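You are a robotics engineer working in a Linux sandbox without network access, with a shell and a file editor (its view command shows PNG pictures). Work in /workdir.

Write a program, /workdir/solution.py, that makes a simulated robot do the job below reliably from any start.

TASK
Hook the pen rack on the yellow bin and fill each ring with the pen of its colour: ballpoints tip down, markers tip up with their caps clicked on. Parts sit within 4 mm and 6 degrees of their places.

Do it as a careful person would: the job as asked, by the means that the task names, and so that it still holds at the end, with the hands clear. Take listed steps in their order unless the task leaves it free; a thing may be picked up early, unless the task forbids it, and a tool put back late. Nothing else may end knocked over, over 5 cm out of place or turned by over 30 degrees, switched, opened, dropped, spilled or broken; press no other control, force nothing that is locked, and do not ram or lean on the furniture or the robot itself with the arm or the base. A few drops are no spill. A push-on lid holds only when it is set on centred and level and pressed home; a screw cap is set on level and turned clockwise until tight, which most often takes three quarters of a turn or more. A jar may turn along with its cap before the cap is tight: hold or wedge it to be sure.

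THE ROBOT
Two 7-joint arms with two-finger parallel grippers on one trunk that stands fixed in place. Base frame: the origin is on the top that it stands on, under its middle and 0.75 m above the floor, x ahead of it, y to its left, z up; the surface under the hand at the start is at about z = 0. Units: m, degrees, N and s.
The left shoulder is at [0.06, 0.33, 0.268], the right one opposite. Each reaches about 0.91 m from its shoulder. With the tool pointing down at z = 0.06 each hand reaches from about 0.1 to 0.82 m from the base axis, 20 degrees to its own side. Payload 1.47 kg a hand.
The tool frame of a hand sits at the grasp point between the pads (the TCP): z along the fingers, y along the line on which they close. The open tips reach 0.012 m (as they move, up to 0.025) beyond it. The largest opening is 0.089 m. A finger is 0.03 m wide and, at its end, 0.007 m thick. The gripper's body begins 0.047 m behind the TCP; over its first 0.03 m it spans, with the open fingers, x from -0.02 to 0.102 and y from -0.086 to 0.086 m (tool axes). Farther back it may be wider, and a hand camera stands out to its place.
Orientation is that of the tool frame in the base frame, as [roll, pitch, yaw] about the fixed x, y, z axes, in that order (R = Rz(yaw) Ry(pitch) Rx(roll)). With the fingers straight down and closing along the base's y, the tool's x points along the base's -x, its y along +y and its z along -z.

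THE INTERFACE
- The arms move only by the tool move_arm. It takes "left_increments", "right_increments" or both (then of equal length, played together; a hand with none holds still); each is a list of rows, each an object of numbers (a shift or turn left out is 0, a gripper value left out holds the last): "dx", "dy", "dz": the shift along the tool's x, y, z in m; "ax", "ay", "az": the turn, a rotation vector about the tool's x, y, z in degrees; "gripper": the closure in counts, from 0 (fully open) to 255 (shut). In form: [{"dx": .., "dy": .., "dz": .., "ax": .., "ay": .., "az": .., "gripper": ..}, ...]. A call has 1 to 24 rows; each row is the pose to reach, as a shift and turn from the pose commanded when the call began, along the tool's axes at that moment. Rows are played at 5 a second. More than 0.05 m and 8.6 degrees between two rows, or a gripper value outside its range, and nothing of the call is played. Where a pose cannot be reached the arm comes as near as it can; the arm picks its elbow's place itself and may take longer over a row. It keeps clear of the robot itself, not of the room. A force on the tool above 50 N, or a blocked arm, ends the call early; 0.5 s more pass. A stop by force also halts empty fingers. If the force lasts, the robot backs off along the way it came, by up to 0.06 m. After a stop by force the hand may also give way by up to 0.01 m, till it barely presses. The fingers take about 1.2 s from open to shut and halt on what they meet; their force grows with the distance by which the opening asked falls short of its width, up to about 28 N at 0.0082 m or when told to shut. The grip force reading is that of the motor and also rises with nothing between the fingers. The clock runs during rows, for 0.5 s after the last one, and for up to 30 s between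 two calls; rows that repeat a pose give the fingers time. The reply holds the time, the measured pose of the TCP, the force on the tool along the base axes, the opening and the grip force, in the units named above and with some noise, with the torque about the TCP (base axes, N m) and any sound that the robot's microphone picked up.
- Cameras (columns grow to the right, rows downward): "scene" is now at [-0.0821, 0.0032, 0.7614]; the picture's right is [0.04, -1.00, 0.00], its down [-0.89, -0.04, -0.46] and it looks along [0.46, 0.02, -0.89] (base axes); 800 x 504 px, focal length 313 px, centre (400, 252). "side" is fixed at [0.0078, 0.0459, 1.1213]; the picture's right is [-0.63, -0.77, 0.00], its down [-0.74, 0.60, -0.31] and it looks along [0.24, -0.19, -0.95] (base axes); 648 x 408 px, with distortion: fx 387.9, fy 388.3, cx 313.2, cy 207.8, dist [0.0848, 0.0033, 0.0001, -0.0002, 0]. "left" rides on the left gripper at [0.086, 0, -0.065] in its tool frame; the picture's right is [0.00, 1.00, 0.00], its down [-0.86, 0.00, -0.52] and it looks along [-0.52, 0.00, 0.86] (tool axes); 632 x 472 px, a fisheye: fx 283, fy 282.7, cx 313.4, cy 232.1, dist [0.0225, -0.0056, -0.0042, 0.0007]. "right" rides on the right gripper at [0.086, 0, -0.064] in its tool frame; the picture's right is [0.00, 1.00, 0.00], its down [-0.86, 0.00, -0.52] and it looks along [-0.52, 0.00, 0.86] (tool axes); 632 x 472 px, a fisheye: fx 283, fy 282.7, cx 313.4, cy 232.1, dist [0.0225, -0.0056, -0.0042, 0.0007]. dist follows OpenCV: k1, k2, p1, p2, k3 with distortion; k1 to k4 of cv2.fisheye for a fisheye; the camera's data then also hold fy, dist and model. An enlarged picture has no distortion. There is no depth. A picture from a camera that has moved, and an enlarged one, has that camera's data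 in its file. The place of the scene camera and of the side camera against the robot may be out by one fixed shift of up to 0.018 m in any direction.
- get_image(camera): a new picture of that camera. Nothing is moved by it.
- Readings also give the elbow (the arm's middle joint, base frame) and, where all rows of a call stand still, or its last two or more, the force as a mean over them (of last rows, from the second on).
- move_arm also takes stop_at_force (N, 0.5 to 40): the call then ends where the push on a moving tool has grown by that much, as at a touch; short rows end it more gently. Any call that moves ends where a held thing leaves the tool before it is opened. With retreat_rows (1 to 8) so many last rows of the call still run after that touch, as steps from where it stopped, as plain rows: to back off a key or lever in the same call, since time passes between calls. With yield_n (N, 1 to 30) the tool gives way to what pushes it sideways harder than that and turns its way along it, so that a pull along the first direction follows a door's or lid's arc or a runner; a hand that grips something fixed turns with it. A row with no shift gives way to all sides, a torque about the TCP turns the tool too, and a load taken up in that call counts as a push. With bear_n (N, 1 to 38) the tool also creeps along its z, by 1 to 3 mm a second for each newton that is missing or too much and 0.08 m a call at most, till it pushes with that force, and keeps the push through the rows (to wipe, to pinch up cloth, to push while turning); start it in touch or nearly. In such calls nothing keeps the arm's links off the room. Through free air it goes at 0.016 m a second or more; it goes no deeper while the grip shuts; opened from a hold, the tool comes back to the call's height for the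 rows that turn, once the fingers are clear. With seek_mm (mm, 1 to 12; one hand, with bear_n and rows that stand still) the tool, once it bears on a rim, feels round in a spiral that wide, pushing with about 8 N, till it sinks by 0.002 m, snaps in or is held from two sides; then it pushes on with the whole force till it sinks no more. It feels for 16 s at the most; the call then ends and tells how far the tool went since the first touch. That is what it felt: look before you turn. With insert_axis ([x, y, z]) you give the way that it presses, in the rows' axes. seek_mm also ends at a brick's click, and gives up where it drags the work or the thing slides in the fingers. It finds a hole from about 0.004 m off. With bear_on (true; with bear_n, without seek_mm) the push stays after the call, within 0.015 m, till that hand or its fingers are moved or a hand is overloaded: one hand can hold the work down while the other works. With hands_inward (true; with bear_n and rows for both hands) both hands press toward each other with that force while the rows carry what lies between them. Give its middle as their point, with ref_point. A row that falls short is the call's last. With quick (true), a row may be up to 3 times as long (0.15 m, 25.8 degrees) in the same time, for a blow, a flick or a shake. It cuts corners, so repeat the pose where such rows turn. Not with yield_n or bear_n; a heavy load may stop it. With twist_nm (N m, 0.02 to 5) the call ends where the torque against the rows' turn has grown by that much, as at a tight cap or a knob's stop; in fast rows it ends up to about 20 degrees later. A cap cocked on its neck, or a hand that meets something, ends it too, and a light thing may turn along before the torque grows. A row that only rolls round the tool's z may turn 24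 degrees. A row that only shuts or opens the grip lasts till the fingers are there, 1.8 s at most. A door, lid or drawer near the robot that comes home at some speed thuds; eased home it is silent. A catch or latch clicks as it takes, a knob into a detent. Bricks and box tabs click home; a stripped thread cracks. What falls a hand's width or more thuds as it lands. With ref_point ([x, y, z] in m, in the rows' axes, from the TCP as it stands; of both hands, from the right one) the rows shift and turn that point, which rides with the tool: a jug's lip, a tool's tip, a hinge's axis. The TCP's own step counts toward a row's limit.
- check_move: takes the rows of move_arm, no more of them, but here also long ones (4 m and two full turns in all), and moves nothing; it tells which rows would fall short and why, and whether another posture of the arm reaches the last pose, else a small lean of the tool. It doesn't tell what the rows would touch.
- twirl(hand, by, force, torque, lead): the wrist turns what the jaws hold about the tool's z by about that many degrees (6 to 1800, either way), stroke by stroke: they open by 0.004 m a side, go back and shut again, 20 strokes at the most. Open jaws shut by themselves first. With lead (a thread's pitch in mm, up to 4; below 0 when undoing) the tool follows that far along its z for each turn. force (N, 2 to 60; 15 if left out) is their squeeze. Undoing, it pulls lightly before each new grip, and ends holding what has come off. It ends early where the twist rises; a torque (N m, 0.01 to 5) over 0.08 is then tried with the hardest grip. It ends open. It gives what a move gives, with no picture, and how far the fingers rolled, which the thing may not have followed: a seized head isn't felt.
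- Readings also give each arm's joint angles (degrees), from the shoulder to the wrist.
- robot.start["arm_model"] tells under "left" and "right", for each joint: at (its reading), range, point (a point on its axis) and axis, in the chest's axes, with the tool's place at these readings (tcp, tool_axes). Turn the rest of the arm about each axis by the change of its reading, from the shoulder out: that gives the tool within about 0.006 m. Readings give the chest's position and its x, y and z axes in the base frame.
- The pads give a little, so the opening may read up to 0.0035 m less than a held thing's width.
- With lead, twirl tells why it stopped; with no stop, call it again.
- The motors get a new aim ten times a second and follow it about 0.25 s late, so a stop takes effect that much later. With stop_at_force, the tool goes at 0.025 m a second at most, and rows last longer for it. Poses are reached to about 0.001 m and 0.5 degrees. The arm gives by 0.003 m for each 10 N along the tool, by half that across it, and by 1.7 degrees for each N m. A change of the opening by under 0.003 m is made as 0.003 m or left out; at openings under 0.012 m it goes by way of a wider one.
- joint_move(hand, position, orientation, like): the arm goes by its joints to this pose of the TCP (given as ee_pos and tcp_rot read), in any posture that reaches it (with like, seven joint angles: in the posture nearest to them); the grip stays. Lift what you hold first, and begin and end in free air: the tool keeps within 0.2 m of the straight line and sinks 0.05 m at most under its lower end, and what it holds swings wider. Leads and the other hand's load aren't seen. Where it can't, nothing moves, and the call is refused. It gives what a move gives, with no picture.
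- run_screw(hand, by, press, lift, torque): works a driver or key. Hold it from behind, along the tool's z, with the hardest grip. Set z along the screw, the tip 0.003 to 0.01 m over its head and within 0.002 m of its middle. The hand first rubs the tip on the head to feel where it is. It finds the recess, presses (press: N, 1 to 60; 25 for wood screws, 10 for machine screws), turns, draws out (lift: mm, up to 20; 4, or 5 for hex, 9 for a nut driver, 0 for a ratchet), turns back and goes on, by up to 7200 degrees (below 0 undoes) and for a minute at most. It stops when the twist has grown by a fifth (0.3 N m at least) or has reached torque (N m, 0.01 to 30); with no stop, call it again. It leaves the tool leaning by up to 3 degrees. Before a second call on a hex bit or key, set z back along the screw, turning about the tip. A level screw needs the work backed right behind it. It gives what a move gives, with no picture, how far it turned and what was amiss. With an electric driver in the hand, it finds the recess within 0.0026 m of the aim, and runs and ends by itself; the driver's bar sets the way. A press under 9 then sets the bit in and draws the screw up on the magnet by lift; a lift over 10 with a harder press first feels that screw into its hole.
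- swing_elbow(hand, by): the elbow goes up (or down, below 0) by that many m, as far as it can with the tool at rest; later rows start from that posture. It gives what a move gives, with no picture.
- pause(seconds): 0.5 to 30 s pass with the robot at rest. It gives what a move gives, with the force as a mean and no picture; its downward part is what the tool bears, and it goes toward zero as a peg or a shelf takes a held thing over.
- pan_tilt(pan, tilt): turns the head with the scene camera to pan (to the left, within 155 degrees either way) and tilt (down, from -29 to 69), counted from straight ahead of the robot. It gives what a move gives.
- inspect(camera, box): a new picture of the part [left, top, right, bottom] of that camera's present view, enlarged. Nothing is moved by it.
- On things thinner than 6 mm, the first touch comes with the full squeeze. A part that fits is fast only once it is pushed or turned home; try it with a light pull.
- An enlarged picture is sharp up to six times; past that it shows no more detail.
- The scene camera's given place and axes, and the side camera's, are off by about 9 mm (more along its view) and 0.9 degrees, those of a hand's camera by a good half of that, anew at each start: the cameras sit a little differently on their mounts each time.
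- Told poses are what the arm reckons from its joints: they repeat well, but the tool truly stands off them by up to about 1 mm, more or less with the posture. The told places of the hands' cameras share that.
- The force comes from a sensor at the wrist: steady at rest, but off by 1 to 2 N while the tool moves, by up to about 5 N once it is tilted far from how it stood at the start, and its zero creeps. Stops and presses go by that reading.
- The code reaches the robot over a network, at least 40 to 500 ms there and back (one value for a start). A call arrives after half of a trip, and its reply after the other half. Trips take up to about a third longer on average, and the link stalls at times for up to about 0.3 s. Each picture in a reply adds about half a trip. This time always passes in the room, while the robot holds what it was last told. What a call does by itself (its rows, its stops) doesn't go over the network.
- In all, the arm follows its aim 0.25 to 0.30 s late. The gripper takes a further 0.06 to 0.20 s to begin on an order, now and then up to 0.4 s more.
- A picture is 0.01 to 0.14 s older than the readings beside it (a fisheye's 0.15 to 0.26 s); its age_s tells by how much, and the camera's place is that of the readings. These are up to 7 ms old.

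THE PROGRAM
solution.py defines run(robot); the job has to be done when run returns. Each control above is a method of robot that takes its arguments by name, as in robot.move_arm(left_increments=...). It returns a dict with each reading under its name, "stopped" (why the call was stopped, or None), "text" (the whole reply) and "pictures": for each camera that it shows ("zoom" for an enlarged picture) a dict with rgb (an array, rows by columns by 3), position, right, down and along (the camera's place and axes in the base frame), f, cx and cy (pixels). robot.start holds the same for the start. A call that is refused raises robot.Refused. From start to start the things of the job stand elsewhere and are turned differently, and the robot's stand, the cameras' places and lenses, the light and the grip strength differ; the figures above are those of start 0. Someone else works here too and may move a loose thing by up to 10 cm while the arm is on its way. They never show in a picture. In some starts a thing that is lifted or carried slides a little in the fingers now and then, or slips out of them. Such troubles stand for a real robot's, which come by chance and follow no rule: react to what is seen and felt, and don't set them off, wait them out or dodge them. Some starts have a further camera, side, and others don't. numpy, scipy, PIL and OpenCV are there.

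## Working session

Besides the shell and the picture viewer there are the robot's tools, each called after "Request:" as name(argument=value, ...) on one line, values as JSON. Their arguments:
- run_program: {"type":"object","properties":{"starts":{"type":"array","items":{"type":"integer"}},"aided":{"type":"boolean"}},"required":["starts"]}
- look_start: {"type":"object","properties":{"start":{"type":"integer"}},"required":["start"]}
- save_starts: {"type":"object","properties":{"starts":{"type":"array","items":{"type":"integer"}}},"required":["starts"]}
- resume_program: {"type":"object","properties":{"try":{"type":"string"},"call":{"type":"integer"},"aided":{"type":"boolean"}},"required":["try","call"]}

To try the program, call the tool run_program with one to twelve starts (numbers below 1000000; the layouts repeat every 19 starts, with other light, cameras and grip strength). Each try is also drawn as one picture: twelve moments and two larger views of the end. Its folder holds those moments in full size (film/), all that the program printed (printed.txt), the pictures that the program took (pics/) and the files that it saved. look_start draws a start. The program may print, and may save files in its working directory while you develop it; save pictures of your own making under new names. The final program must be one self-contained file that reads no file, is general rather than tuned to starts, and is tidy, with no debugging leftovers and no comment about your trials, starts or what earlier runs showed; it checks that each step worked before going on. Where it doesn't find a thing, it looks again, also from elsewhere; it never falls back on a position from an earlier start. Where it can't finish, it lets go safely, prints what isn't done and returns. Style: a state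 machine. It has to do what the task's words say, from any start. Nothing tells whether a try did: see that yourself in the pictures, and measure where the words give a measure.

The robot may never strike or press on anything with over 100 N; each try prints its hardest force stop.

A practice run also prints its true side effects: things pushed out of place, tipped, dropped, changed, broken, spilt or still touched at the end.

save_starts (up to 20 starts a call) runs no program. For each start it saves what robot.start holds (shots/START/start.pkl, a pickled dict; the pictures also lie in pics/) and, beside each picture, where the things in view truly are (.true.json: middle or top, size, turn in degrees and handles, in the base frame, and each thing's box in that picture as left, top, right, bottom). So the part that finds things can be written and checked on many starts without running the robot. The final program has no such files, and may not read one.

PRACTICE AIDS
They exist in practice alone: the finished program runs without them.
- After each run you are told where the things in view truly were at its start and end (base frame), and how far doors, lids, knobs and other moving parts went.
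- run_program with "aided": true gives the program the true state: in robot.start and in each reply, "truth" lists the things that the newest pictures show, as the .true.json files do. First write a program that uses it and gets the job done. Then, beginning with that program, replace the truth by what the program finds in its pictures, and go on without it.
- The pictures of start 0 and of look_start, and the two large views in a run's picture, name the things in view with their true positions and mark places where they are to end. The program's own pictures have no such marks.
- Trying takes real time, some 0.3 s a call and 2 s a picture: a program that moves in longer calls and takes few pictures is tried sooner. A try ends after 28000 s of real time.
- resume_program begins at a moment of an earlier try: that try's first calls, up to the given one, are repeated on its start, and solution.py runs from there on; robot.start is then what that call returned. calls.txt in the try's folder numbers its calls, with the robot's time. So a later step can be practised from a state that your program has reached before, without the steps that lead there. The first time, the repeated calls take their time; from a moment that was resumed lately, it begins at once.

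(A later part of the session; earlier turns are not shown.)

```bash
cd /workdir; cat src/f_things.py src/g_table.py
```

```text
# ---------------------------------------------------------------- the things of the job

# Each paint's hue, how far off it may seem, and the saturations from which it begins to count and counts in full.
HUES = {"red": (2, 11, 0.35, 0.7), "orange": (32, 10, 0.3, 0.6), "yellow": (55, 11, 0.6, 1.0), "green": (107, 16, 0.15, 0.3),
        "teal": (180, 11, 0.42, 0.65), "blue": (-135, 14, 0.25, 0.5), "purple": (-83, 22, 0.15, 0.35)}
PAINTS = [*HUES, "white", "black"]

# How a thing looks when it rests on the table. `rest` is its pose in a level frame on the table. `wanted` and
# `unwanted` are groups of (point in that frame, paint); the first wanted point is the one that is searched for.
Pattern = namedtuple("Pattern", "rest wanted unwanted")


def circle(middle, radius, count):
    return np.array([np.r_[middle + radius * heading(angle), heading(angle + 90)] for angle in np.arange(count) * 360 / count])


def polyline(corners, spacing):
    return strokes(list(zip(corners, corners[1:])), spacing)


class Bin:
    """Origin on the table under its middle, x toward its low front."""
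    name = "bin"
    middle = np.array([0, 0, 0.055])
    half = np.array([0.119, 0.0805])
    rounding = 0
    rims = [[(0.1198, -0.076, 0.0555), (0.1198, 0.076, 0.0555)], [(0.115, 0.0805, 0.06), (0.085, 0.0805, 0.1085), (-0.1, 0.0805, 0.1085)],
            [(-0.119, 0.076, 0.1085), (-0.119, -0.076, 0.1085)], [(-0.1, -0.0805, 0.1085), (0.085, -0.0805, 0.1085), (0.115, -0.0805, 0.06)]]
    foot = [(0.088, -0.075, 0), (0.088, 0.075, 0), (-0.102, 0.075, 0), (-0.102, -0.075, 0), (0.088, -0.075, 0)]
    boxes = [((-0.119, -0.08, 0.09), (-0.098, 0.08, 0.11)), ((-0.103, -0.076, 0), (-0.098, 0.076, 0.09)), ((0.088, -0.079, 0), (0.118, 0.079, 0.056)),
             ((-0.103, -0.075, 0), (0.105, -0.07, 0.09)), ((-0.103, 0.07, 0), (0.105, 0.075, 0.09)),
             ((-0.103, -0.081, 0.09), (0.092, -0.07, 0.11)), ((-0.103, 0.07, 0.09), (0.092, 0.081, 0.11))]

    def __init__(self):
        self.walls = [(polyline(rim, 0.003), polyline(self.foot[side:side + 2], 0.003)) for side, rim in enumerate(self.rims)]
        rim = np.vstack([rim[::7, :3] for rim, _ in self.walls])
        inside = [((0.03, 0, 0.1), "yellow")] + [(point * [0.93, 0.88, 1], "yellow") for point in rim]
        self.patterns = [Pattern(np.eye(4), [inside], [[(point * [1.1, 1.15, 1], "yellow") for point in rim]])]

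    def outline(self, eye):
        """Of each wall, the rim or the foot: whichever stands out against the table."""
        return np.vstack([foot if np.cross(foot[0, 3:], rim[len(rim) // 2, :3] - foot[0, :3]) @ (eye - foot[0, :3]) > 0 else rim
                          for rim, foot in self.walls])


class Rack:
    """Origin on its plate under the middle of its tab, x toward the ballpoints' row."""
    name = sort = "rack"
    middle = np.array([-0.0095, 0, 0])
    rounding = 0
    width = 0.0075
    height = 0.046
    depth = 0.042
    seat = pose([-0.0555, 0, 0.114])
    holes = {colour: np.array([row, (place - 1.5) * 0.035, 0.0]) for row, colours in
             ((-0.0303, "black orange purple teal"), (0.0303, "red white blue clear")) for place, colour in enumerate(colours.split())}
    boxes = [((-0.068, -0.083, -0.046), (0.049, 0.083, 0.0)), ((-0.004, -0.023, 0), (0.004, 0.023, 0.03))]
    surround = np.array(list(itertools.product((-0.055, 0.052), (-0.078, 0.078), (0,))))
    tab = np.array([(0, y, z, 0.008) for y in (-0.016, -0.005, 0.005, 0.016) for z in (0.009, 0.022)])
    balls = np.array([(x, y, -0.028, 0.02) for x in (-0.045, -0.01, 0.025) for y in (-0.058, -0.02, 0.02, 0.058)]
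                     + [(x, y, -0.004, 0.015) for x in np.linspace(-0.06, 0.041, 6) for y in np.linspace(-0.075, 0.075, 8)])

    def __init__(self):
        radii = {colour: (0.0096, 0.016) if hole[0] < 0 else (0.0065, 0.0128) for colour, hole in self.holes.items()}
        self.edges = np.vstack([circle(self.holes[colour], radius, 24) for colour in radii for radius in radii[colour]])
        self.rings = {colour: [(point, colour) for point in circle(self.holes[colour], np.mean(radii[colour]), 6)[:, :3]] for colour in radii}
        self.patterns = [self.resting(UP * height) for height in (self.height, self.seat[2, 3])]

    def resting(self, top):
        """The rings' paints have to be there, and not between the rows."""
        wanted = [[(point + top, paint) for colour in colours.split() for point, paint in self.rings[colour]]
                  for colours in ("red orange", "teal blue purple", "black white")]
        return Pattern(pose(top), wanted, [[(self.holes[colour] * [0, 1, 0] + top, colour) for colour in ("red", "teal", "orange", "blue")]])

    def outline(self, eye):
        return self.edges


class Round:
    """A pen or a cap. Origin at the end that goes down, x along it.

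    `profile` lists (place, radius) along it, `stripes` (end, paint), `marks` the places
    where an edge runs round it, and `clip` is a line beside it, all in mm."""

    def __init__(self, sort, name, profile, stripes, marks, clip=None):
        self.sort, self.name, self.profile = sort, name, np.array(profile) / 1000
        self.length, self.radius = self.profile[-1, 0], self.profile[:, 1].max()
        self.middle = np.array([self.length / 2, 0, 0])
        self.width = 2 * self.radius_at(self.length / 2)
        ends = np.array([0] + [end for end, _ in stripes]) / 1000
        self.marks = np.array(marks) / 1000
        self.stripes = [[((place, 0, 0), paint) for place in np.linspace(start + 0.004, end - 0.004, max(2, round((end - start) / 0.01)))]
                        for start, end, (_, paint) in zip(ends, ends[1:], stripes) if paint]
        self.boxes, self.rounding = [((0.003, 0, 0), (self.length - 0.003, 0, 0))], self.radius + 0.0005
        places = np.linspace(self.radius, self.length - self.radius, math.ceil(self.length / self.radius / 1.3))
        self.balls = np.array([(place, 0, 0, self.radius) for place in places])
        self.surround = np.array(list(itertools.product((-0.008, self.length + 0.008), *[(-self.radius - 0.003, self.radius + 0.003)] * 2)))
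        lines = [[(*one, 0), (*other, 0)] for one, other in zip(self.profile, self.profile[1:]) if other[0] - one[0] > 0.003]
        self.sides = strokes(lines + ([] if clip is None else [np.array(clip) / 1000]), 0.002)
        self.patterns = [self.resting(pose(UP * self.radius), 0.007)]

    def radius_at(self, place):
        return np.interp(place, *self.profile.T)

    def resting(self, rest, beyond):
        """Its stripes' paints have to be there, and to stop at both flanks and both ends."""
        wanted = [[(carry(rest, point), paint) for point, paint in stripe] for stripe in self.stripes]
        unwanted = [[(point + [0, side * (self.radius + 0.007), 0], paint) for stripe in wanted for point, paint in stripe] for side in (-1, 1)]
        unwanted.append([(carry(rest, (place, 0, 0)) + [way * steps * beyond, 0, 0], stripe[0][1]) for steps in (1, 1.5, 2)
                         for place, way, stripe in ((0, -1, wanted[0]), (self.length, 1, wanted[-1]))])
        wanted.sort(key=lambda stripe: (stripe[0][1] == "white" and self.name != "white", -len(stripe)))
        return Pattern(rest, wanted, unwanted)

    def outline(self, eye):
        distance = np.linalg.norm(eye[1:])
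        toward = np.r_[0, eye[1:]] / distance
        aside = np.cross([1, 0, 0], toward)
        edges = []
        for side in (-aside, aside):
            radii = self.sides[:, 1:2]
            points = self.sides[:, :1] * [1, 0, 0] + radii * side / np.sqrt(np.maximum(0.1, 1 - (radii / distance) ** 2))
            edges.append(np.c_[points, self.sides[:, 3:4] * [1, 0, 0] + self.sides[:, 4:5] * side])
        for mark in self.marks:
            end_on = (mark == self.marks[0] and eye[0] < 0) or (mark == self.marks[-1] and eye[0] > self.length)
            facing, angles = -toward if end_on else toward, np.linspace(-0.9, 0.9, 9)[:, None]
            points = [mark, 0, 0] + self.radius_at(mark) * (np.cos(angles) * facing + np.sin(angles) * aside)
            edges.append(np.c_[points, np.cos(angles) * aside - np.sin(angles) * facing])
        return np.vstack(edges)


def make_things():
    barrel = [(0, 7.0), (2, 7.5), (18, 7.5), (18.1, 8.5), (102, 8.5)]
    capped = barrel + [(102.1, 8.75), (136, 8.75), (143.5, 7.5)]
    bare = barrel + [(102.1, 6.5), (118, 6.5), (128, 3.5), (128.1, 2.4), (136, 1.2)]
    slim = [(0, 1.3), (16, 4.5), (16.1, 5.2), (50, 5.2), (50.1, 4.75), (130, 4.75), (130.1, 2.75), (139, 2.75)]
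    clip = [(88, 8, 0), (124, 8, 0)]
    things = [Rack(),
              Round("marker", "black", capped, [(19, "black"), (62, "white"), (143, "black")], (0, 19.5, 61.5, 143)),
              Round("marker", "teal", capped, [(82, "teal"), (102, "white"), (143, "teal")], (2, 82.5, 101.7, 143.3)),
              *[Round("marker", colour, bare, [(82, colour), (128, "white")], (2, 82.5, 101.7, 128.3, 136)) for colour in ("orange", "purple")],
              *[Round("cap", f"{colour} cap", [(0, 8.75), (34, 8.75), (42, 7.5)], [(42, colour)], (0, 42)) for colour in ("orange", "purple")],
              Round("ballpoint", "red", slim, [(66, "red"), (88, "white"), (139, "red")], (0, 66, 88, 129.5, 139), clip),
              Round("ballpoint", "white", slim, [(130, "white"), (139, "green")], (0, 130, 139), clip),
              Round("ballpoint", "blue", slim, [(66, "blue"), (88, "white"), (139, "blue")], (0, 67.5, 86, 129.5, 139), clip),
              Round("ballpoint", "clear", slim, [(16, None), (50, "black"), (139, "white")], (0, 16, 50.3, 129.7, 138.7), clip)]
    for cap in things[5:7]:
        cap.patterns.insert(0, cap.resting(pose([0, 0, 0], turn("y", -90)), 0.014))
    return {thing.name: thing for thing in [Bin(), *things]}


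# ---------------------------------------------------------------- finding things by their paint

CELL = 0.002
MAP_CORNER = np.array([-0.4, -1.0, 0.006])
MAP_SIZE = (700, 1000)
Sighting = namedtuple("Sighting", "worth match grain pose")


def ramp(values, low, high):
    return np.clip((values - low) / (high - low), 0, 1)


def paints_in(colours, lighter):
    """How much of each paint there is in logarithmic colours that are so much lighter than what lies around them."""
    red, green, blue = np.moveaxis(colours, -1, 0)
    warm, leafy = red - (green + blue) / 2, (green - blue) * 0.866
    hues, saturation = np.degrees(np.arctan2(leafy, warm)), np.hypot(warm, leafy)
    shares = [ramp(saturation, weak, strong) * ramp(np.abs(wrap(hues - hue)), off + 6, off) for hue, off, weak, strong in HUES.values()]
    return np.array(shares + [ramp(lighter, 0.03, 0.25) * ramp(saturation, 0.5, 0.3), ramp(lighter, -0.2, -0.5) * ramp(saturation, 0.5, 0.3)])


def paint_share(picture, place, marks):
    """How much of their hues a picture shows at those marks (point on a thing, paint) that are in sight."""
    points = carry(place, [point for point, paint in marks if paint in HUES])
    hues = [PAINTS.index(paint) for _, paint in marks if paint in HUES]
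    shares = paints_in(picture.log_colours(points[None]), np.zeros((1, len(points))))[hues, 0, range(len(points))]
    shown = picture.shows(points)
    return shares[shown].sum() / max(3, shown.sum())


class PaintMap:
    """The paints that a picture shows, laid out on the table."""

    def __init__(self, picture):
        self.picture, self.eye = picture, picture.eye
        points = MAP_CORNER + CELL * np.moveaxis(np.mgrid[:MAP_SIZE[0], :MAP_SIZE[1], :1][..., 0], 0, -1)
        colours = picture.log_colours(points)
        light = colours.mean(axis=2)
        around = cv2.medianBlur(((light - 2.5) * 80).clip(0, 255).astype(np.uint8), 31) / np.float32(80) + 2.5
        shown = np.kron(picture.shows(points[2::5, 2::5]), np.ones((5, 5), bool)) & picture.frames(points)
        shown[[0, -1]], shown[:, [0, -1]] = False, False
        self.paints = paints_in(colours, light - around) * shown

    def grain(self, point):
        """The length on the table that one pixel covers there."""
        return ((point - self.eye) ** 2).sum(axis=-1) / self.eye[2] / self.picture.focal[0]

    def stretch(self, heights):
        """How much farther from the camera a point at this height appears on the map."""
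        return (self.eye[2] - MAP_CORNER[2]) / np.maximum(0.01, self.eye[2] - heights)

    def share(self, places, ways, group):
        """How much of a group's paints is there, for patterns at these places and ways (complex numbers)."""
        points = np.array([point for point, _ in group], np.float32)
        seen = (places[:, None] + ways[:, None] * (points[:, 0] + 1j * points[:, 1]) - complex(*self.eye[:2])) * self.stretch(points[:, 2])
        cells = (seen + complex(*(self.eye - MAP_CORNER)[:2])) / CELL + (0.5 + 0.5j)
        rows, columns = cells.real.astype(np.int32).clip(0, MAP_SIZE[0] - 1), cells.imag.astype(np.int32).clip(0, MAP_SIZE[1] - 1)
        return self.paints[[PAINTS.index(paint) for _, paint in group], rows, columns].mean(axis=1)

    def matches(self, pattern):
        """Places, ways and matches at which the pattern fits at all."""
        first, paint = pattern.wanted[0][0]
        cells = np.argwhere(self.paints[PAINTS.index(paint)] > 0.5)
        cells = cells[np.random.default_rng(0).permutation(len(cells))[:6000]]
        firsts = (self.eye[:2] + (MAP_CORNER[:2] + cells * CELL - self.eye[:2]) / self.stretch(first[2])) @ [1, 1j]
        ways = np.tile(np.exp(1j * np.radians(np.arange(0, 360, 4))), len(cells)).astype(np.complex64)
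        places = (np.repeat(firsts, 90) - ways * complex(*first[:2])).astype(np.complex64)
        promising = self.share(places, ways, pattern.wanted[0][::math.ceil(len(pattern.wanted[0]) / 5)]) > 0.45
        places, ways = places[promising], ways[promising]
        matches = np.ones(len(places))
        for group in pattern.wanted:
            matches *= ((self.share(places, ways, group) + 0.1) / 1.1) ** (1 / len(pattern.wanted))
            places, ways, matches = (values[matches > 0.4] for values in (places, ways, matches))
        return places, ways, matches - np.max([self.share(places, ways, group) for group in pattern.unwanted], axis=0)

    def search(self, thing):
        """Where the thing may rest: the best few matches of its patterns, each worth less if seen from afar."""
        sightings = []
        for pattern in thing.patterns:
            places, ways, matches = self.matches(pattern)
            middles = places + ways * complex(*carry(pattern.rest, thing.middle)[:2])
            for _ in range(3):
                if matches.max(initial=0) < 0.35:
                    break
                best = matches.argmax()
                found = level_pose(places[best].real, places[best].imag, 0, np.angle(ways[best], deg=True)) @ pattern.rest
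                grain = self.grain(carry(found, thing.middle))
                sightings.append(Sighting(matches[best] * (1.1 - min(0.9, 80 * grain)), matches[best], grain, found))
                matches[np.abs(middles - middles[best]) < 0.04] = 0
        return sorted(sightings, key=lambda sighting: -sighting.worth)


# ---------------------------------------------------------------- what is known of the table

SPOTS = np.moveaxis(np.mgrid[-0.2:0.9:0.05, -0.9:0.95:0.05, :1][..., 0], 0, -1)


def tall_points(pictures, known):
    """Points on things that stand above the clutter, found where the rays to a feature in two pictures meet.
    Stray points are left out, and so are those round the known things (thing, place)."""
    features, points = [], [np.zeros((0, 3))]
    for picture in pictures:
        keys, traits = cv2.SIFT_create(3000, contrastThreshold=0.012).detectAndCompute(cv2.cvtColor(picture.data["rgb"], cv2.COLOR_RGB2GRAY), None)
        if len(keys) > 10:
            features.append((picture, picture.rays(np.array([key.pt for key in keys])), units(np.sqrt(traits))))
    for (one, rays, traits), (other, other_rays, other_traits) in itertools.combinations(features, 2):
        base, likeness = other.eye - one.eye, traits @ other_traits.T
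        likeness[np.abs(units(np.cross(rays, base)) @ other_rays.T) > 0.012] = 0
        best = likeness.argmax(axis=1)
        runner_up, first = np.partition(likeness, -2, axis=1)[:, -2:].T
        across = np.cross(rays, other_rays[best])
        parallax = np.linalg.norm(across, axis=1) + 1e-9
        lengths = (np.cross(base, other_rays[best]) * across).sum(axis=1) / parallax ** 2
        met = one.eye + rays * lengths[:, None]
        good = (likeness.argmax(axis=0)[best] == np.arange(len(best))) & (first > 0.88) & (1 - first < 0.55 * (1 - runner_up))
        good &= (parallax > 0.06) & (lengths > 0.15) & (met[:, 2] > CLUTTER_HEIGHT) & (met[:, 2] < UNSEEN_HEIGHT + 0.03)
        points.append(met[good][one.shows(met[good]) & other.shows(met[good])])
    points = np.unique(np.round(np.vstack(points) / 0.01), axis=0) * 0.01
    for thing, place in known:
        local, corners = carry(inverse(place), points)[:, :2], np.vstack(thing.boxes)[:, :2]
        points = points[((local < corners.min(axis=0) - 0.04) | (local > corners.max(axis=0) + 0.04)).any(axis=1)]
    return points[(np.linalg.norm(points[:, None] - points, axis=2) < 0.04).sum(axis=1) > 4]


def lies_on(points, thing, place, margin):
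    return np.min([distance_to_box(points, solid) for solid in solids_of(thing, place)], axis=0) < margin


class Table:
    """Where the pictures have shown things to rest, and which parts of the table they have not shown well."""

    def __init__(self, things):
        self.things = things
        self.sightings = {name: [] for name in things}
        self.doubted = {name: [] for name in things}
        self.unseen = np.ones(SPOTS.shape[:2])
        self.centre = None

    def middle(self, name, sighting):
        return carry(sighting.pose, self.things[name].middle)

    def note(self, picture, names):
        """Search a picture for things; older sightings that it should have confirmed count less. Gives the new ones."""
        paint_map = PaintMap(picture)
        self.unseen[picture.shows(SPOTS) & (paint_map.grain(SPOTS) < 0.0025)] *= 0.3
        fresh = {name: paint_map.search(self.things[name]) for name in names}
        for name in names:
            for index, old in enumerate(self.sightings[name]):
                middle = self.middle(name, old)
                if picture.shows(middle[None])[0] and paint_map.grain(middle) < old.grain:
                    self.sightings[name][index] = old._replace(worth=old.worth * 0.7)
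            self.sightings[name] += fresh[name]
        return fresh

    def doubts(self, name, sighting):
        return sum(np.linalg.norm(point - self.middle(name, sighting)) < 0.04 for point in self.doubted[name])

    def worth(self, name, sighting):
        """Less for each doubt, and less far from the middle of the work."""
        afar = 0 if self.centre is None else ramp(np.linalg.norm(sighting.pose[:3, 3] - self.centre), 0.45, 0.9)
        return sighting.worth * 0.6 ** self.doubts(name, sighting) * (1 - 0.6 * afar)

    def best(self, name, least):
        sightings = [sighting for sighting in self.sightings[name] if self.worth(name, sighting) >= least]
        return max(sightings, key=lambda sighting: self.worth(name, sighting), default=None)

    def doubt(self, name, sighting):
        self.doubted[name].append(self.middle(name, sighting))

    def vacate(self, thing, place):
        """Drop the thing's sightings. Whatever else was seen in its place was a mistake."""
        for name, sightings in self.sightings.items():
            self.sightings[name] = [sighting for sighting in sightings
                                    if name != thing.name and not lies_on(self.middle(name, sighting), thing, place, 0.015)]

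    def confirm(self, thing, place):
        self.vacate(thing, place)
        self.sightings[thing.name], self.doubted[thing.name] = [Sighting(1.0, 1.0, 0.001, place)], []

    def forget(self, name):
        self.sightings[name], self.doubted[name] = [], []
        self.unseen[:] = 1

    def unsee(self, point):
        """Something has changed round this point, so it is worth another look."""
        self.unseen[np.linalg.norm(SPOTS - point * [1, 1, 0], axis=2) < 0.15] = 1

    def next_to_see(self, focus):
        """The spot near the focus or the middle of the work that has been seen least."""
        nearness = sum(np.exp(-(np.linalg.norm(SPOTS - point * [1, 1, 0], axis=2) / 0.35) ** 2) for point in (focus, self.centre))
        need = gaussian_filter(self.unseen, 1.5) * self.unseen * nearness
        spot = SPOTS[np.unravel_index(need.argmax(), need.shape)]
        self.unseen[np.linalg.norm(SPOTS - spot, axis=2) < 0.12] *= 0.3
        return spot
```

```bash
cd /workdir; cat src/h_moves.py; sed -n 1,330p src/i_job.py
```

```text
# ---------------------------------------------------------------- grips, and the paths that they take

# `tool` is the tool's pose in the thing's frame, `opening` the fingers' before they shut. Grips of one `kind` hold the thing alike.
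Grip = namedtuple("Grip", "kind tool opening cost")
OPEN_WIDER = 0.014
RELEASE_WIDER = 0.006
TIP_GAP = 0.0006
HOVER = 0.008
CAP_SEAT = 0.102
NIB_END = 0.136
IN_RING = pose([0.035, 0, 0])
WALL_OPENING = 0.03
RAKE_OPENING = 0.02
RAKE_LENGTH = 0.045
RAKE_CORNER = pose([0.015, 0, fingertip_reach(RAKE_OPENING)])
GRIP_PLACES = {"marker": (0.081, 0.022, 0.105), "cap": (0.025,), "ballpoint": (0.067, 0.028)}
DETOURS = ("relay", "rake", "pinch")


def is_upright(place):
    return place[2, 0] > 0.7


def side_grip(thing, place, yaw, lean, roll, opening):
    """Across a thing that lies on the table, the tips just off the table. With no yaw, the camera is toward its upper end."""
    axes = turn("x", roll) @ fingers_down(yaw, lean)
    corner = 0.015 * abs(axes[2, 0]) + (opening / 2 + 0.007) * abs(axes[2, 1])
    depth = (thing.radius - TIP_GAP - corner) / -axes[2, 2]
    return pose([place, 0, 0] + axes[:, 2] * (depth - fingertip_reach(thing.width)), axes)


def rake(thing, side, lean):
    """The fingers set down edge-on beyond a lying thing, with the wrist leaning back over it."""
    aside = thing.radius / math.tan(math.radians(45 - lean / 2)) + 0.0015
    return pose([thing.length / 2, -side * aside, TIP_GAP - thing.radius], fingers_down(90 * side, lean)) @ inverse(RAKE_CORNER)


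def grips_for(thing, rest):
    """Sets of grips, the better ones first: those that may take the thing home, those that can only carry it to a
    better place, rakes that draw it out from beside something, and slanted pinches that lift it out from there."""
    opening = thing.width + OPEN_WIDER
    if thing.name == "rack":
        return [[Grip(yaw, pose([0, 0, 0.035], fingers_down(yaw)), opening, 0) for yaw in (90, -90)]]
    if is_upright(rest):
        pads = inverse(standing((0, 0, 0), 0)) @ pose([0, 0, 0.031])
        return [[Grip(lean, pads @ pose((0, 0, 0), fingers_down(yaw, lean)) @ pose([0, 0, -0.016]), opening, abs(lean) / 8)
                 for lean in leans for yaw in range(0, 360, 15)] for leans in ((0, 12, -12), (24, -24, 36))]
    slim = thing.sort == "ballpoint"
    leans, rolls, slants = ((0, 9, 16), (0, 3, -3), (7, -7, 12, -12)) if slim else ((0, 12, 22), (0, 4, -4, 9, -9), (14, -14, 20, -20))
    places, narrow = GRIP_PLACES[thing.sort], thing.width + RELEASE_WIDER
    firm = [Grip(lean, side_grip(thing, places[0], 0, lean, roll, opening), opening, (lean / leans[-1]) ** 2 * 0.6 + abs(roll) / rolls[-2] * 0.7)
            for lean in leans for roll in rolls]
    ways = list(itertools.product(places, (0, 180), (0, leans[1], -leans[1])))
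    relays, pinches = ([Grip(kind, side_grip(thing, place, yaw, lean, roll, gape), gape, abs(roll) / slants[0] + abs(lean) / 20 + 10 * abs(place - places[0]))
                        for place, yaw, lean in ways for roll in angles]
                       for kind, angles, gape in (("relay", (0, *rolls[-2:]), opening), ("pinch", slants, narrow)))
    rakes = [Grip("rake", rake(thing, side, lean), RAKE_OPENING, abs(lean - 21) / 10) for side in (1, -1) for lean in (15, 18, 21, 24, 27)]
    return [firm, relays, rakes, pinches]


def pick_path(tool):
    """From the pose that looks at a thing down to the tool's pose on it."""
    return [tool @ pose([0, 0, -back]) for back in (0.13, 0.06, 0.028, 0)]


def rake_path(tool):
    """Along the table toward the side to which the hand leans, straightening it, and up."""
    yaw = bearing(tool[:3, 0])
    drawn = pose((tool @ RAKE_CORNER)[:3, 3] + RAKE_LENGTH * heading(yaw), fingers_down(yaw, 10)) @ inverse(RAKE_CORNER)
    return [drawn, shifted(drawn, 0.08 * UP)]


def grip_path(rest, grip):
    path = pick_path(rest @ grip.tool)
    if grip.kind != "rake":
        return path
    drawn, above = rake_path(path[-1])
    return [above, *path[1:], drawn, above]


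def grip_balls(grip, margin):
    """The hand as it goes in for a grip, with a margin round all but the fingers. A rake may brush what is beside it."""
    balls = gripper_balls(grip.opening)
    balls[:, 3] += np.where(balls[:, 2] < -0.03, margin, -0.003 * (grip.kind == "rake"))
    return balls


def wall_paths(place):
    """Ways down onto the bin's side walls, ahead of the rack."""
    return [pick_path(place @ pose([along, side * 0.0755, 0.11], fingers_down(0))) for along in (0.045, 0.06) for side in (1, -1)]


def hook_path(seat, held):
    """The tool's poses: over the bin's front, where the camera sees its back, over the seat, and with the rack home."""
    return [seat @ pose(shift) @ inverse(held) for shift in ((0.12, 0, 0.075), (0.009, 0, 0.065), (0, 0, 0))]


def ring_path(hole, azimuth, held):
    """The tool's poses: looking at the rack, on to above the ring, just over it, and with the pen home."""
    stops = ((0.11, 0.04), (0.03, 0.038), (0, 0.036), (0, HOVER), (0, -Rack.depth))
    return [standing(hole + out * heading(azimuth) + up * UP, azimuth) @ inverse(held) for out, up in stops]


def cap_path(marker, azimuth, held):
    """The tool's poses: looking at a standing marker, high over it, just over its nib, and with the cap home."""
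    high, low, home = (standing(carry(marker, (place, 0, 0)), azimuth) @ inverse(held) for place in (0.2, 0.15, CAP_SEAT))
    return [shifted(high, high[:3, 2] * [-0.1, -0.1, 0]), high, low, home]


def way_out(tool, thing):
    """The tool's poses as the open fingers leave a thing that is home. From a ballpoint they dip at first, under its clip."""
    if tool[2, 2] < -0.7:
        return [shifted(tool, UP * up) for up in (0.03, 0.09)]
    stops = ((0.014, -0.0015), (0.026, 0.014), (0.11, 0.06)) if thing.sort == "ballpoint" else ((0.022, 0.014), (0.11, 0.06))
    return [shifted(tool, back * heading(bearing(-tool[:3, 2])) + up * UP) for back, up in stops]


def in_pads(planned, reached, rest):
    """The thing's pose in the tool's frame once the pads have centred it and squared it up."""
    miss = inverse(planned) @ reached
    pitch = Rotation.from_matrix(miss[:3, :3]).as_rotvec(degrees=True)[1]
    return inverse(planned @ pose(miss[:3, 3] * [1, 0, 1], turn("y", pitch))) @ rest


# ---------------------------------------------------------------- the job

SURE = 0.65
LEAST_OUTLINE = {"rack": 0.6, "marker": 0.6, "ballpoint": 0.58, "cap": 0.72}
MOST_SETBACKS = 7
MOST_LOOKS = 9
HAND_CHANGE_COST = 0.5
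SET_DOWN_COST = 12
FAILURE_COST = 5
PRESS_FORCE = 32
MOST_NUDGE = 0.038
SLIDES = (0.001, 0.0025, 0.006)
PROBES = 0.0013 * np.array([(0, 0), (1, 0), (-1, 0), (0, -1), (0, 1), (2, 0), (-2, 0)])


class Job:
    """The state machine. Each state is a method that does one step, checks it and returns the next state."""

    def __init__(self, robot):
        self.body = Body(robot)
        self.planner, self.eyes = Planner(self.body), Eyes(self.body)
        self.things = make_things()
        self.table = Table(self.things)
        self.todo, self.undone = [name for name in self.things if name != "bin"], []
        self.bin = self.rack = self.focus = self.overview = None
        self.tall = NO_BALLS  # what stands high on the table, apart from the job's things
        self.placed = {}  # poses in the rack's frame
        self.waited = set()  # things that have been put off
        self.vacated = {}  # where things lay
        self.nudged = np.zeros(3)  # how far the bin has been slid
        self.away = set(HANDS)  # the arms that are not parked
        # The present step: who takes what, from where, how it is held (in the tool's frame) and from which side it goes home.
        self.hand = self.thing = self.sighting = self.rest = self.grip = self.held = self.azimuth = None
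        self.setbacks = self.looks = 0
        self.attempt, self.failures = None, Counter()  # a hand with its kind of grip or its side, and how often each has failed

    def run(self, state):
        while state:
            try:
                trace("STATE", self, state)
                state = state()
            except Trouble as trouble:
                self.setbacks += 1
                self.failures[self.attempt] += 1
                print(f"{self.thing.name if self.thing else 'survey'}: {trouble}")
                state = self.recover if self.setbacks < 2 * MOST_SETBACKS else self.report

    # ------------------------------------------------------------ what is where

    def furnish(self):
        """Tell the planner what stands in the way."""
        places = {name: self.rack @ place for name, place in self.placed.items()}
        if self.bin is not None:
            places["bin"] = self.bin
        for name in self.todo[1:]:
            sighting = self.table.best(name, SURE)
            if sighting and (self.rest is None or not lies_on(self.table.middle(name, sighting), self.thing, self.rest, 0.015)):
                places[name] = sighting.pose
        self.planner.solids = [solid for name, place in places.items() for solid in solids_of(self.things[name], place)]
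        self.planner.load = NO_BALLS if self.held is None else carry_balls(self.held, self.thing.balls)

    def showing(self, picture, name=None):
        """The picture, knowing which other things may hide this one."""
        places = {other: self.rack @ place for other, place in self.placed.items()}
        if self.held is not None:
            places[self.thing.name] = self.held_pose()
        return picture.behind(np.vstack([self.tall] + [carry_balls(place, self.things[other].balls) for other, place in places.items() if other != name]))

    def note(self, picture):
        """Search a picture for the things still to do, knowing what hides the table. Gives the new sightings."""
        screens = solids_of(self.things["bin"], self.bin)
        rack = "rack" in self.todo and self.thing is not self.things["rack"] and self.table.best("rack", SURE)
        if rack:
            screens += solids_of(self.things["rack"], rack.pose)
        return self.table.note(self.showing(picture).behind(boxes=screens), self.todo[bool(rack):])

    def look_around(self):
        """Look down on the part of the table that most needs it."""
        spot = self.table.next_to_see(self.focus)
        trace("look at", spot)
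        picture = self.look_from([pose(spot + 0.33 * UP, fingers_down(yaw, -12)) for yaw in range(0, 360, 45)])
        if picture:
            self.note(picture)

    def find_bin(self, pictures):
        """Search the pictures for the bin; its outline tells its front from its back. Gives whether it is there."""
        thing = self.things["bin"]
        sightings = sorted((sighting for picture in pictures for sighting in PaintMap(picture).search(thing)), key=lambda sighting: -sighting.worth)
        fits = [fit(pictures, thing.outline, sighting.pose @ level_pose(0, 0, 0, yaw), (0.02, 0.02, 0, 0, 0, 6), 0.04, sharpness=0.0006)
                for sighting in sightings[:3] for yaw in (0, 180)]
        place, found = max(fits, key=lambda result: result[1], default=(None, 0))
        trace("bin", place, found)
        if found > 0.8:
            self.bin = place
        return found > 0.8

    def find_home(self, picture):
        """Search a picture for the bin, or for the rack once that is on it; gives whether it is there."""
        picture = self.showing(picture, "rack")
        if "rack" not in self.placed:
            return self.find_bin([picture])
        return any(sighting.pose[2, 3] > 0.1 and self.fit_rack(picture, sighting.pose, 0.008) for sighting in PaintMap(picture).search(self.things["rack"]))

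    def fit_bin(self, picture):
        """Measure where the bin stands; gives whether it was about where it had been."""
        place, found = fit([picture], self.things["bin"].outline, self.bin, (0.01, 0.01, 0, 0, 0, 3), 0.02, sharpness=0.0005)
        trace("bin", place, found)
        if found > 0.75:
            self.bin, self.rack = place, place @ Rack.seat
        return found > 0.75

    def fit_rack(self, picture, guess, doubt):
        """Measure where the rack hangs; gives whether it was about where it was guessed to be."""
        rack, picture = self.things["rack"], self.showing(picture, "rack").behind(carry_balls(guess, Rack.tab))
        place, found = fit([picture], rack.outline, guess, (doubt, doubt, 0, 0, 0, 400 * doubt), 2 * doubt)
        share = paint_share(picture, place, sum(rack.rings.values(), []))
        trace("rack", place, found, share)
        if found < 0.35 or share < 0.25 or found + share < 0.85:
            return False
        self.rack, self.bin = place, place @ inverse(Rack.seat)
        return True

    def see_bin(self, picture):
        """Measure where the bin stands, by the rack on it if that can be; gives whether it was about where it had been."""
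        return "rack" in self.placed and self.fit_rack(picture, self.rack, 0.008) or self.fit_bin(self.showing(picture, "bin"))

    def fit_hold(self, picture):
        """Measure how the thing lies in the fingers, allowing for a larger slide only where that fits better.
        Gives whether the hold has changed much."""
        self.check_hold()
        picture, guess = self.showing(picture, self.thing.name), self.held_pose()
        pads = inverse(self.held) @ pose([0, 0, 0.018])
        fits = [fit([picture], self.thing.outline, guess, (slide, 0.0005, slide, 0.4, 1200 * slide, 0.4), 3 * slide, pads) for slide in SLIDES]
        place, found = fits[np.argmax([found - 0.05 * rank for rank, (_, found) in enumerate(fits)])]
        trace("hold", inverse(guess @ pads) @ place @ pads, [found for _, found in fits])
        if found < 0.5:
            return False
        self.held = inverse(self.body.pose(self.hand)) @ place
        return np.any(np.greater(gap(guess @ pads, place @ pads), (0.005, 5)))

    def fit_marker(self, picture):
        """Measure how the marker that the cap belongs on stands in its ring; gives whether it was seen."""
        marker = self.things[self.thing.name.split()[0]]
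        place, found = fit([self.showing(picture, marker.name)], marker.outline, self.marker(), (0, 0.0007, 0.0007, 0, 2, 2), 0.008, IN_RING)
        trace("marker", place, found, carry(place, (0.136, 0, 0)))
        if found > 0.5:
            self.placed[marker.name] = inverse(self.rack) @ place
        return found > 0.5

    def fit_rest(self, picture, guess):
        """How the thing rests, and how well that fits. Of a lying thing's two ways round, the outline decides."""
        middle, upright = carry(guess, self.thing.middle), is_upright(guess)
        yaws = (0,) if upright or self.thing.name == "rack" else (0, 180)
        guesses = [level_pose(*middle, yaw) @ pose(-middle) @ guess for yaw in yaws]
        fits = [fit([picture], self.thing.outline, guess, (0.005, 0.004, 0, 0, 0, 0 if upright else 3), 0.01, inverse(guess) @ pose(middle) if upright else pose(self.thing.middle))
                for guess in guesses]
        trace("rest", *[part for result in fits for part in result])
        return max(fits, key=lambda result: result[1])

    def fellows(self):
        """The other things of the present one's sort that are still to do."""
        return [name for name in self.todo if name != self.thing.name and self.things[name].sort == self.thing.sort]

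    def may_wait(self):
        return self.thing.name not in self.waited and bool(self.fellows())

    def check_hold(self):
        if abs(self.body.opening(self.hand) - self.thing.width + 0.001) > 0.003:
            raise Trouble("it is not in the fingers")

    def held_pose(self):
        return self.body.pose(self.hand) @ self.held

    def home(self):
        """Where the present thing belongs."""
        if self.thing.name == "rack":
            return self.bin @ Rack.seat
        if self.thing.sort == "cap":
            return self.marker() @ pose([CAP_SEAT, 0, 0])
        return standing(self.hole() - UP * Rack.depth, self.azimuth)

    def hole(self):
        return carry(self.rack, Rack.holes[self.thing.name])

    def marker(self):
        return self.rack @ self.placed[self.thing.name.split()[0]]

    # ------------------------------------------------------------ planning

    def path_home(self, azimuth, held):
        if self.thing.name == "rack":
            return hook_path(self.home(), held)
        return cap_path(self.marker(), azimuth, held) if self.thing.sort == "cap" else ring_path(self.hole(), azimuth, held)

    def deliveries(self, hand, held):
        """Plans to take the thing home if it is held so; each one's choice is its azimuth."""
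        roll = math.degrees(math.atan2(held[1, 2], held[1, 1]))
        azimuths = [0] if self.thing.name == "rack" else bearing(self.rack[:3, 0]) - roll + np.arange(0, 360, 15)
        paths = [self.path_home(azimuth, held) for azimuth in azimuths]
        roomy = np.flatnonzero(self.planner.room_for([path[:-2] for path in paths], carry_balls(held, self.thing.balls)) > 0)
        paths = [paths[index] + way_out(paths[index][-1], self.thing) for index in roomy]
        plans = self.planner.plans(hand, paths, gripper_balls(self.thing.width + RELEASE_WIDER)) if paths else []
        plans = [plan._replace(choice=azimuths[roomy[plan.choice]]) for plan in plans]
        return sorted((plan._replace(cost=plan.cost + self.failures[self.side(hand, plan.choice)]) for plan in plans), key=lambda plan: plan.cost)

    def side(self, hand, azimuth):
        return hand, "side", round(azimuth / 15) % 24

    def margin(self):
        """The room that the hand has to leave as it takes a thing: more once something has gone wrong."""
        return 0.003 + 0.001 * min(self.setbacks, 3)

    def transfers(self, rests):
        """Plans to take the thing from one of these rests toward its home, the easiest first; each one's choice is a rest and a grip."""
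        transfers = []
        for grips in grips_for(self.thing, rests[0]):
            options = list(itertools.product(rests, grips))
            for hand in HANDS:
                onward = dict.fromkeys(DETOURS, SET_DOWN_COST)
                for plan in self.planner.plans(hand, [grip_path(*option) for option in options], grip_balls(grips[0], self.margin())):
                    rest, grip = options[plan.choice]
                    if grip.kind not in onward:
                        onward[grip.kind] = min((way.cost for way in self.deliveries(hand, inverse(grip.tool))), default=SET_DOWN_COST)
                    extra = grip.cost + onward[grip.kind] + HAND_CHANGE_COST * (hand != self.hand) + FAILURE_COST * self.failures[hand, grip.kind]
                    transfers.append(plan._replace(cost=plan.cost + extra, choice=(rest, grip)))
            if any(self.failures[plan.hand, plan.choice[1].kind] < 2 for plan in transfers):
                break
        return sorted(transfers, key=lambda plan: plan.cost)

    def nudge_needed(self):
        """The shift that takes the bin away from a thing close beside it, if there is any leeway left for that."""
        x, y, _ = carry(inverse(self.bin) @ self.rest, self.thing.middle)
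        beyond = np.abs([x, y]) - Bin.half
        away = -np.sign((x, y)[beyond.argmax()]) * self.bin[:3, beyond.argmax()]
        shift = MOST_NUDGE * away - self.nudged
        return shift if -0.01 < beyond.max() < 0.07 and shift @ away > 0.01 and self.setbacks < MOST_SETBACKS else None

    def resume(self):
        """The state that goes on from where the present thing is."""
        return self.bring if self.held is not None else self.check if self.thing.name in self.placed else self.find

    def park(self, hand):
        if hand in self.away:
            self.planner.travel(self.planner.parked[hand])
            self.away.remove(hand)

    def move(self, plans):
        """Swing the first plan's arm to one of its plans, the other arm being out of the way. Gives that plan's choice."""
        hand = plans[0].hand
        self.park(HANDS[hand == "left"])
        self.hand = hand
        self.away.add(hand)
        return self.planner.travel([plan for plan in plans if plan.hand == hand]).choice

    def look_from(self, poses):
        """A picture from whichever of the tool's poses is easiest to reach, if any is. A hand that holds a thing looks itself."""
        self.furnish()
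        hands = HANDS if self.held is None else [self.hand]
        plans = [plan for hand in hands for plan in self.planner.plans(hand, [[tool] for tool in poses], self.planner.carried(hand))]
        if not plans:
            return None
        self.move(sorted(plans, key=lambda plan: plan.cost + 2 * HAND_CHANGE_COST * (plan.hand != self.hand)))
        return self.eyes.look(self.hand)

    def look_at_rack(self, place):
        """An enlarged picture of the rack, and of the present thing at this place."""
        return self.eyes.look(self.hand, np.vstack([carry(place, self.thing.surround), carry(self.rack, Rack.surround)]))

    def settle(self, target):
        """Glide to the target, and take up what the held thing's lower end still lacks."""
        self.body.go(self.hand, target, rest=1)
        lack = (target @ self.held)[:3, 3] - self.held_pose()[:3, 3]
        self.body.go(self.hand, shifted(target, lack), rest=1)

    def feel_in(self, seat):
        """Lower the rack between the bin's sides; where it lands on one, the torque tells which. Gives the seat as felt."""
        body, hand = self.body, self.hand
        self.settle(seat @ pose([0.009, 0, 0.06]) @ inverse(self.held))
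        idle = body.moment(hand)
        for step in (0.002, 0.0016, 0.0013, 0.001, 0.001, 0.001):
            if not body.glide(hand, shifted(body.aims[hand], UP * (seat[2, 3] + 0.012 - self.held_pose()[2, 3])), stride=0.005, stop_at_force=5)["stopped"]:
                return seat
            body.rise(hand, -0.002, rest=2)
            aside = -np.sign((body.moment(hand) - idle) @ seat[:3, 0]) * step * seat[:3, 1]
            trace("landed", self.held_pose()[2, 3] - seat[2, 3], body.moment(hand) - idle, aside)
            body.rise(hand, 0.006)
            body.go(hand, shifted(body.aims[hand], aside), rest=1)
            seat = shifted(seat, aside)
        raise Trouble("it did not go into the bin")

    # ------------------------------------------------------------ states

    def survey(self):
        """Park the arms, and look the table over with the head and then with the nearer hand."""
        head = Picture(self.body.views["scene"])
        self.focus = head.eye - head.frame[:3, 2] * head.eye[2] / head.frame[2, 2]
        for hand, side in zip(HANDS, (1, -1)):
            shoulder = self.body.chains[hand].shoulder * [1, 1, 0]
            azimuth = side * np.clip(side * bearing(shoulder - self.focus) % 360, 80, 135)
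            poses = [[pose(shoulder + 0.36 * heading(azimuth) + 0.42 * UP, fingers_down(azimuth + yaw))] for yaw in (0, 90, 180, 270)]
            self.planner.parked[hand] = self.planner.plans(hand, poses, gripper_balls(FULL_OPENING))[:1]
        hands = sorted(HANDS, key=lambda hand: -np.linalg.norm(self.body.chains[hand].shoulder - self.focus))
        for hand in hands:
            calibrated = self.eyes.calibrate(hand, self.body.robot.start["pictures"][hand])
            self.park(hand)
            if not calibrated:
                self.eyes.calibrate(hand, self.eyes.look(hand).data)
        self.overview = self.eyes.look("scene")
        self.table.note(self.overview, ["bin", "rack"])
        return self.sweep

    def sweep(self):
        """Pass a camera along the near side of the bin, to find the bin and whatever stands tall behind it."""
        sighting = self.table.best("bin", 0.3)
        if sighting:
            self.focus = sighting.pose[:3, 3]
        self.hand = min(HANDS, key=lambda hand: np.linalg.norm(self.body.chains[hand].shoulder - self.focus))
        out, pictures = bearing(self.focus), []
        for aside in (-0.15, -0.05, 0.05, 0.15):
            picture = self.look_from([pose(self.focus - 0.13 * heading(out) + aside * heading(out + 90) + 0.36 * UP, fingers_down(out + 180, 10))])
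            if picture:
                pictures.append(picture)
                self.table.note(picture, ["rack"])
        if not self.find_bin(pictures):
            raise Trouble("the bin is not to be seen")
        rack = self.table.best("rack", 0.4)
        tall = tall_points(pictures, [(self.things["bin"], self.bin)] + ([(self.things["rack"], rack.pose)] if rack else []))
        self.focus = self.planner.seen_around = self.table.centre = self.bin[:3, 3]
```

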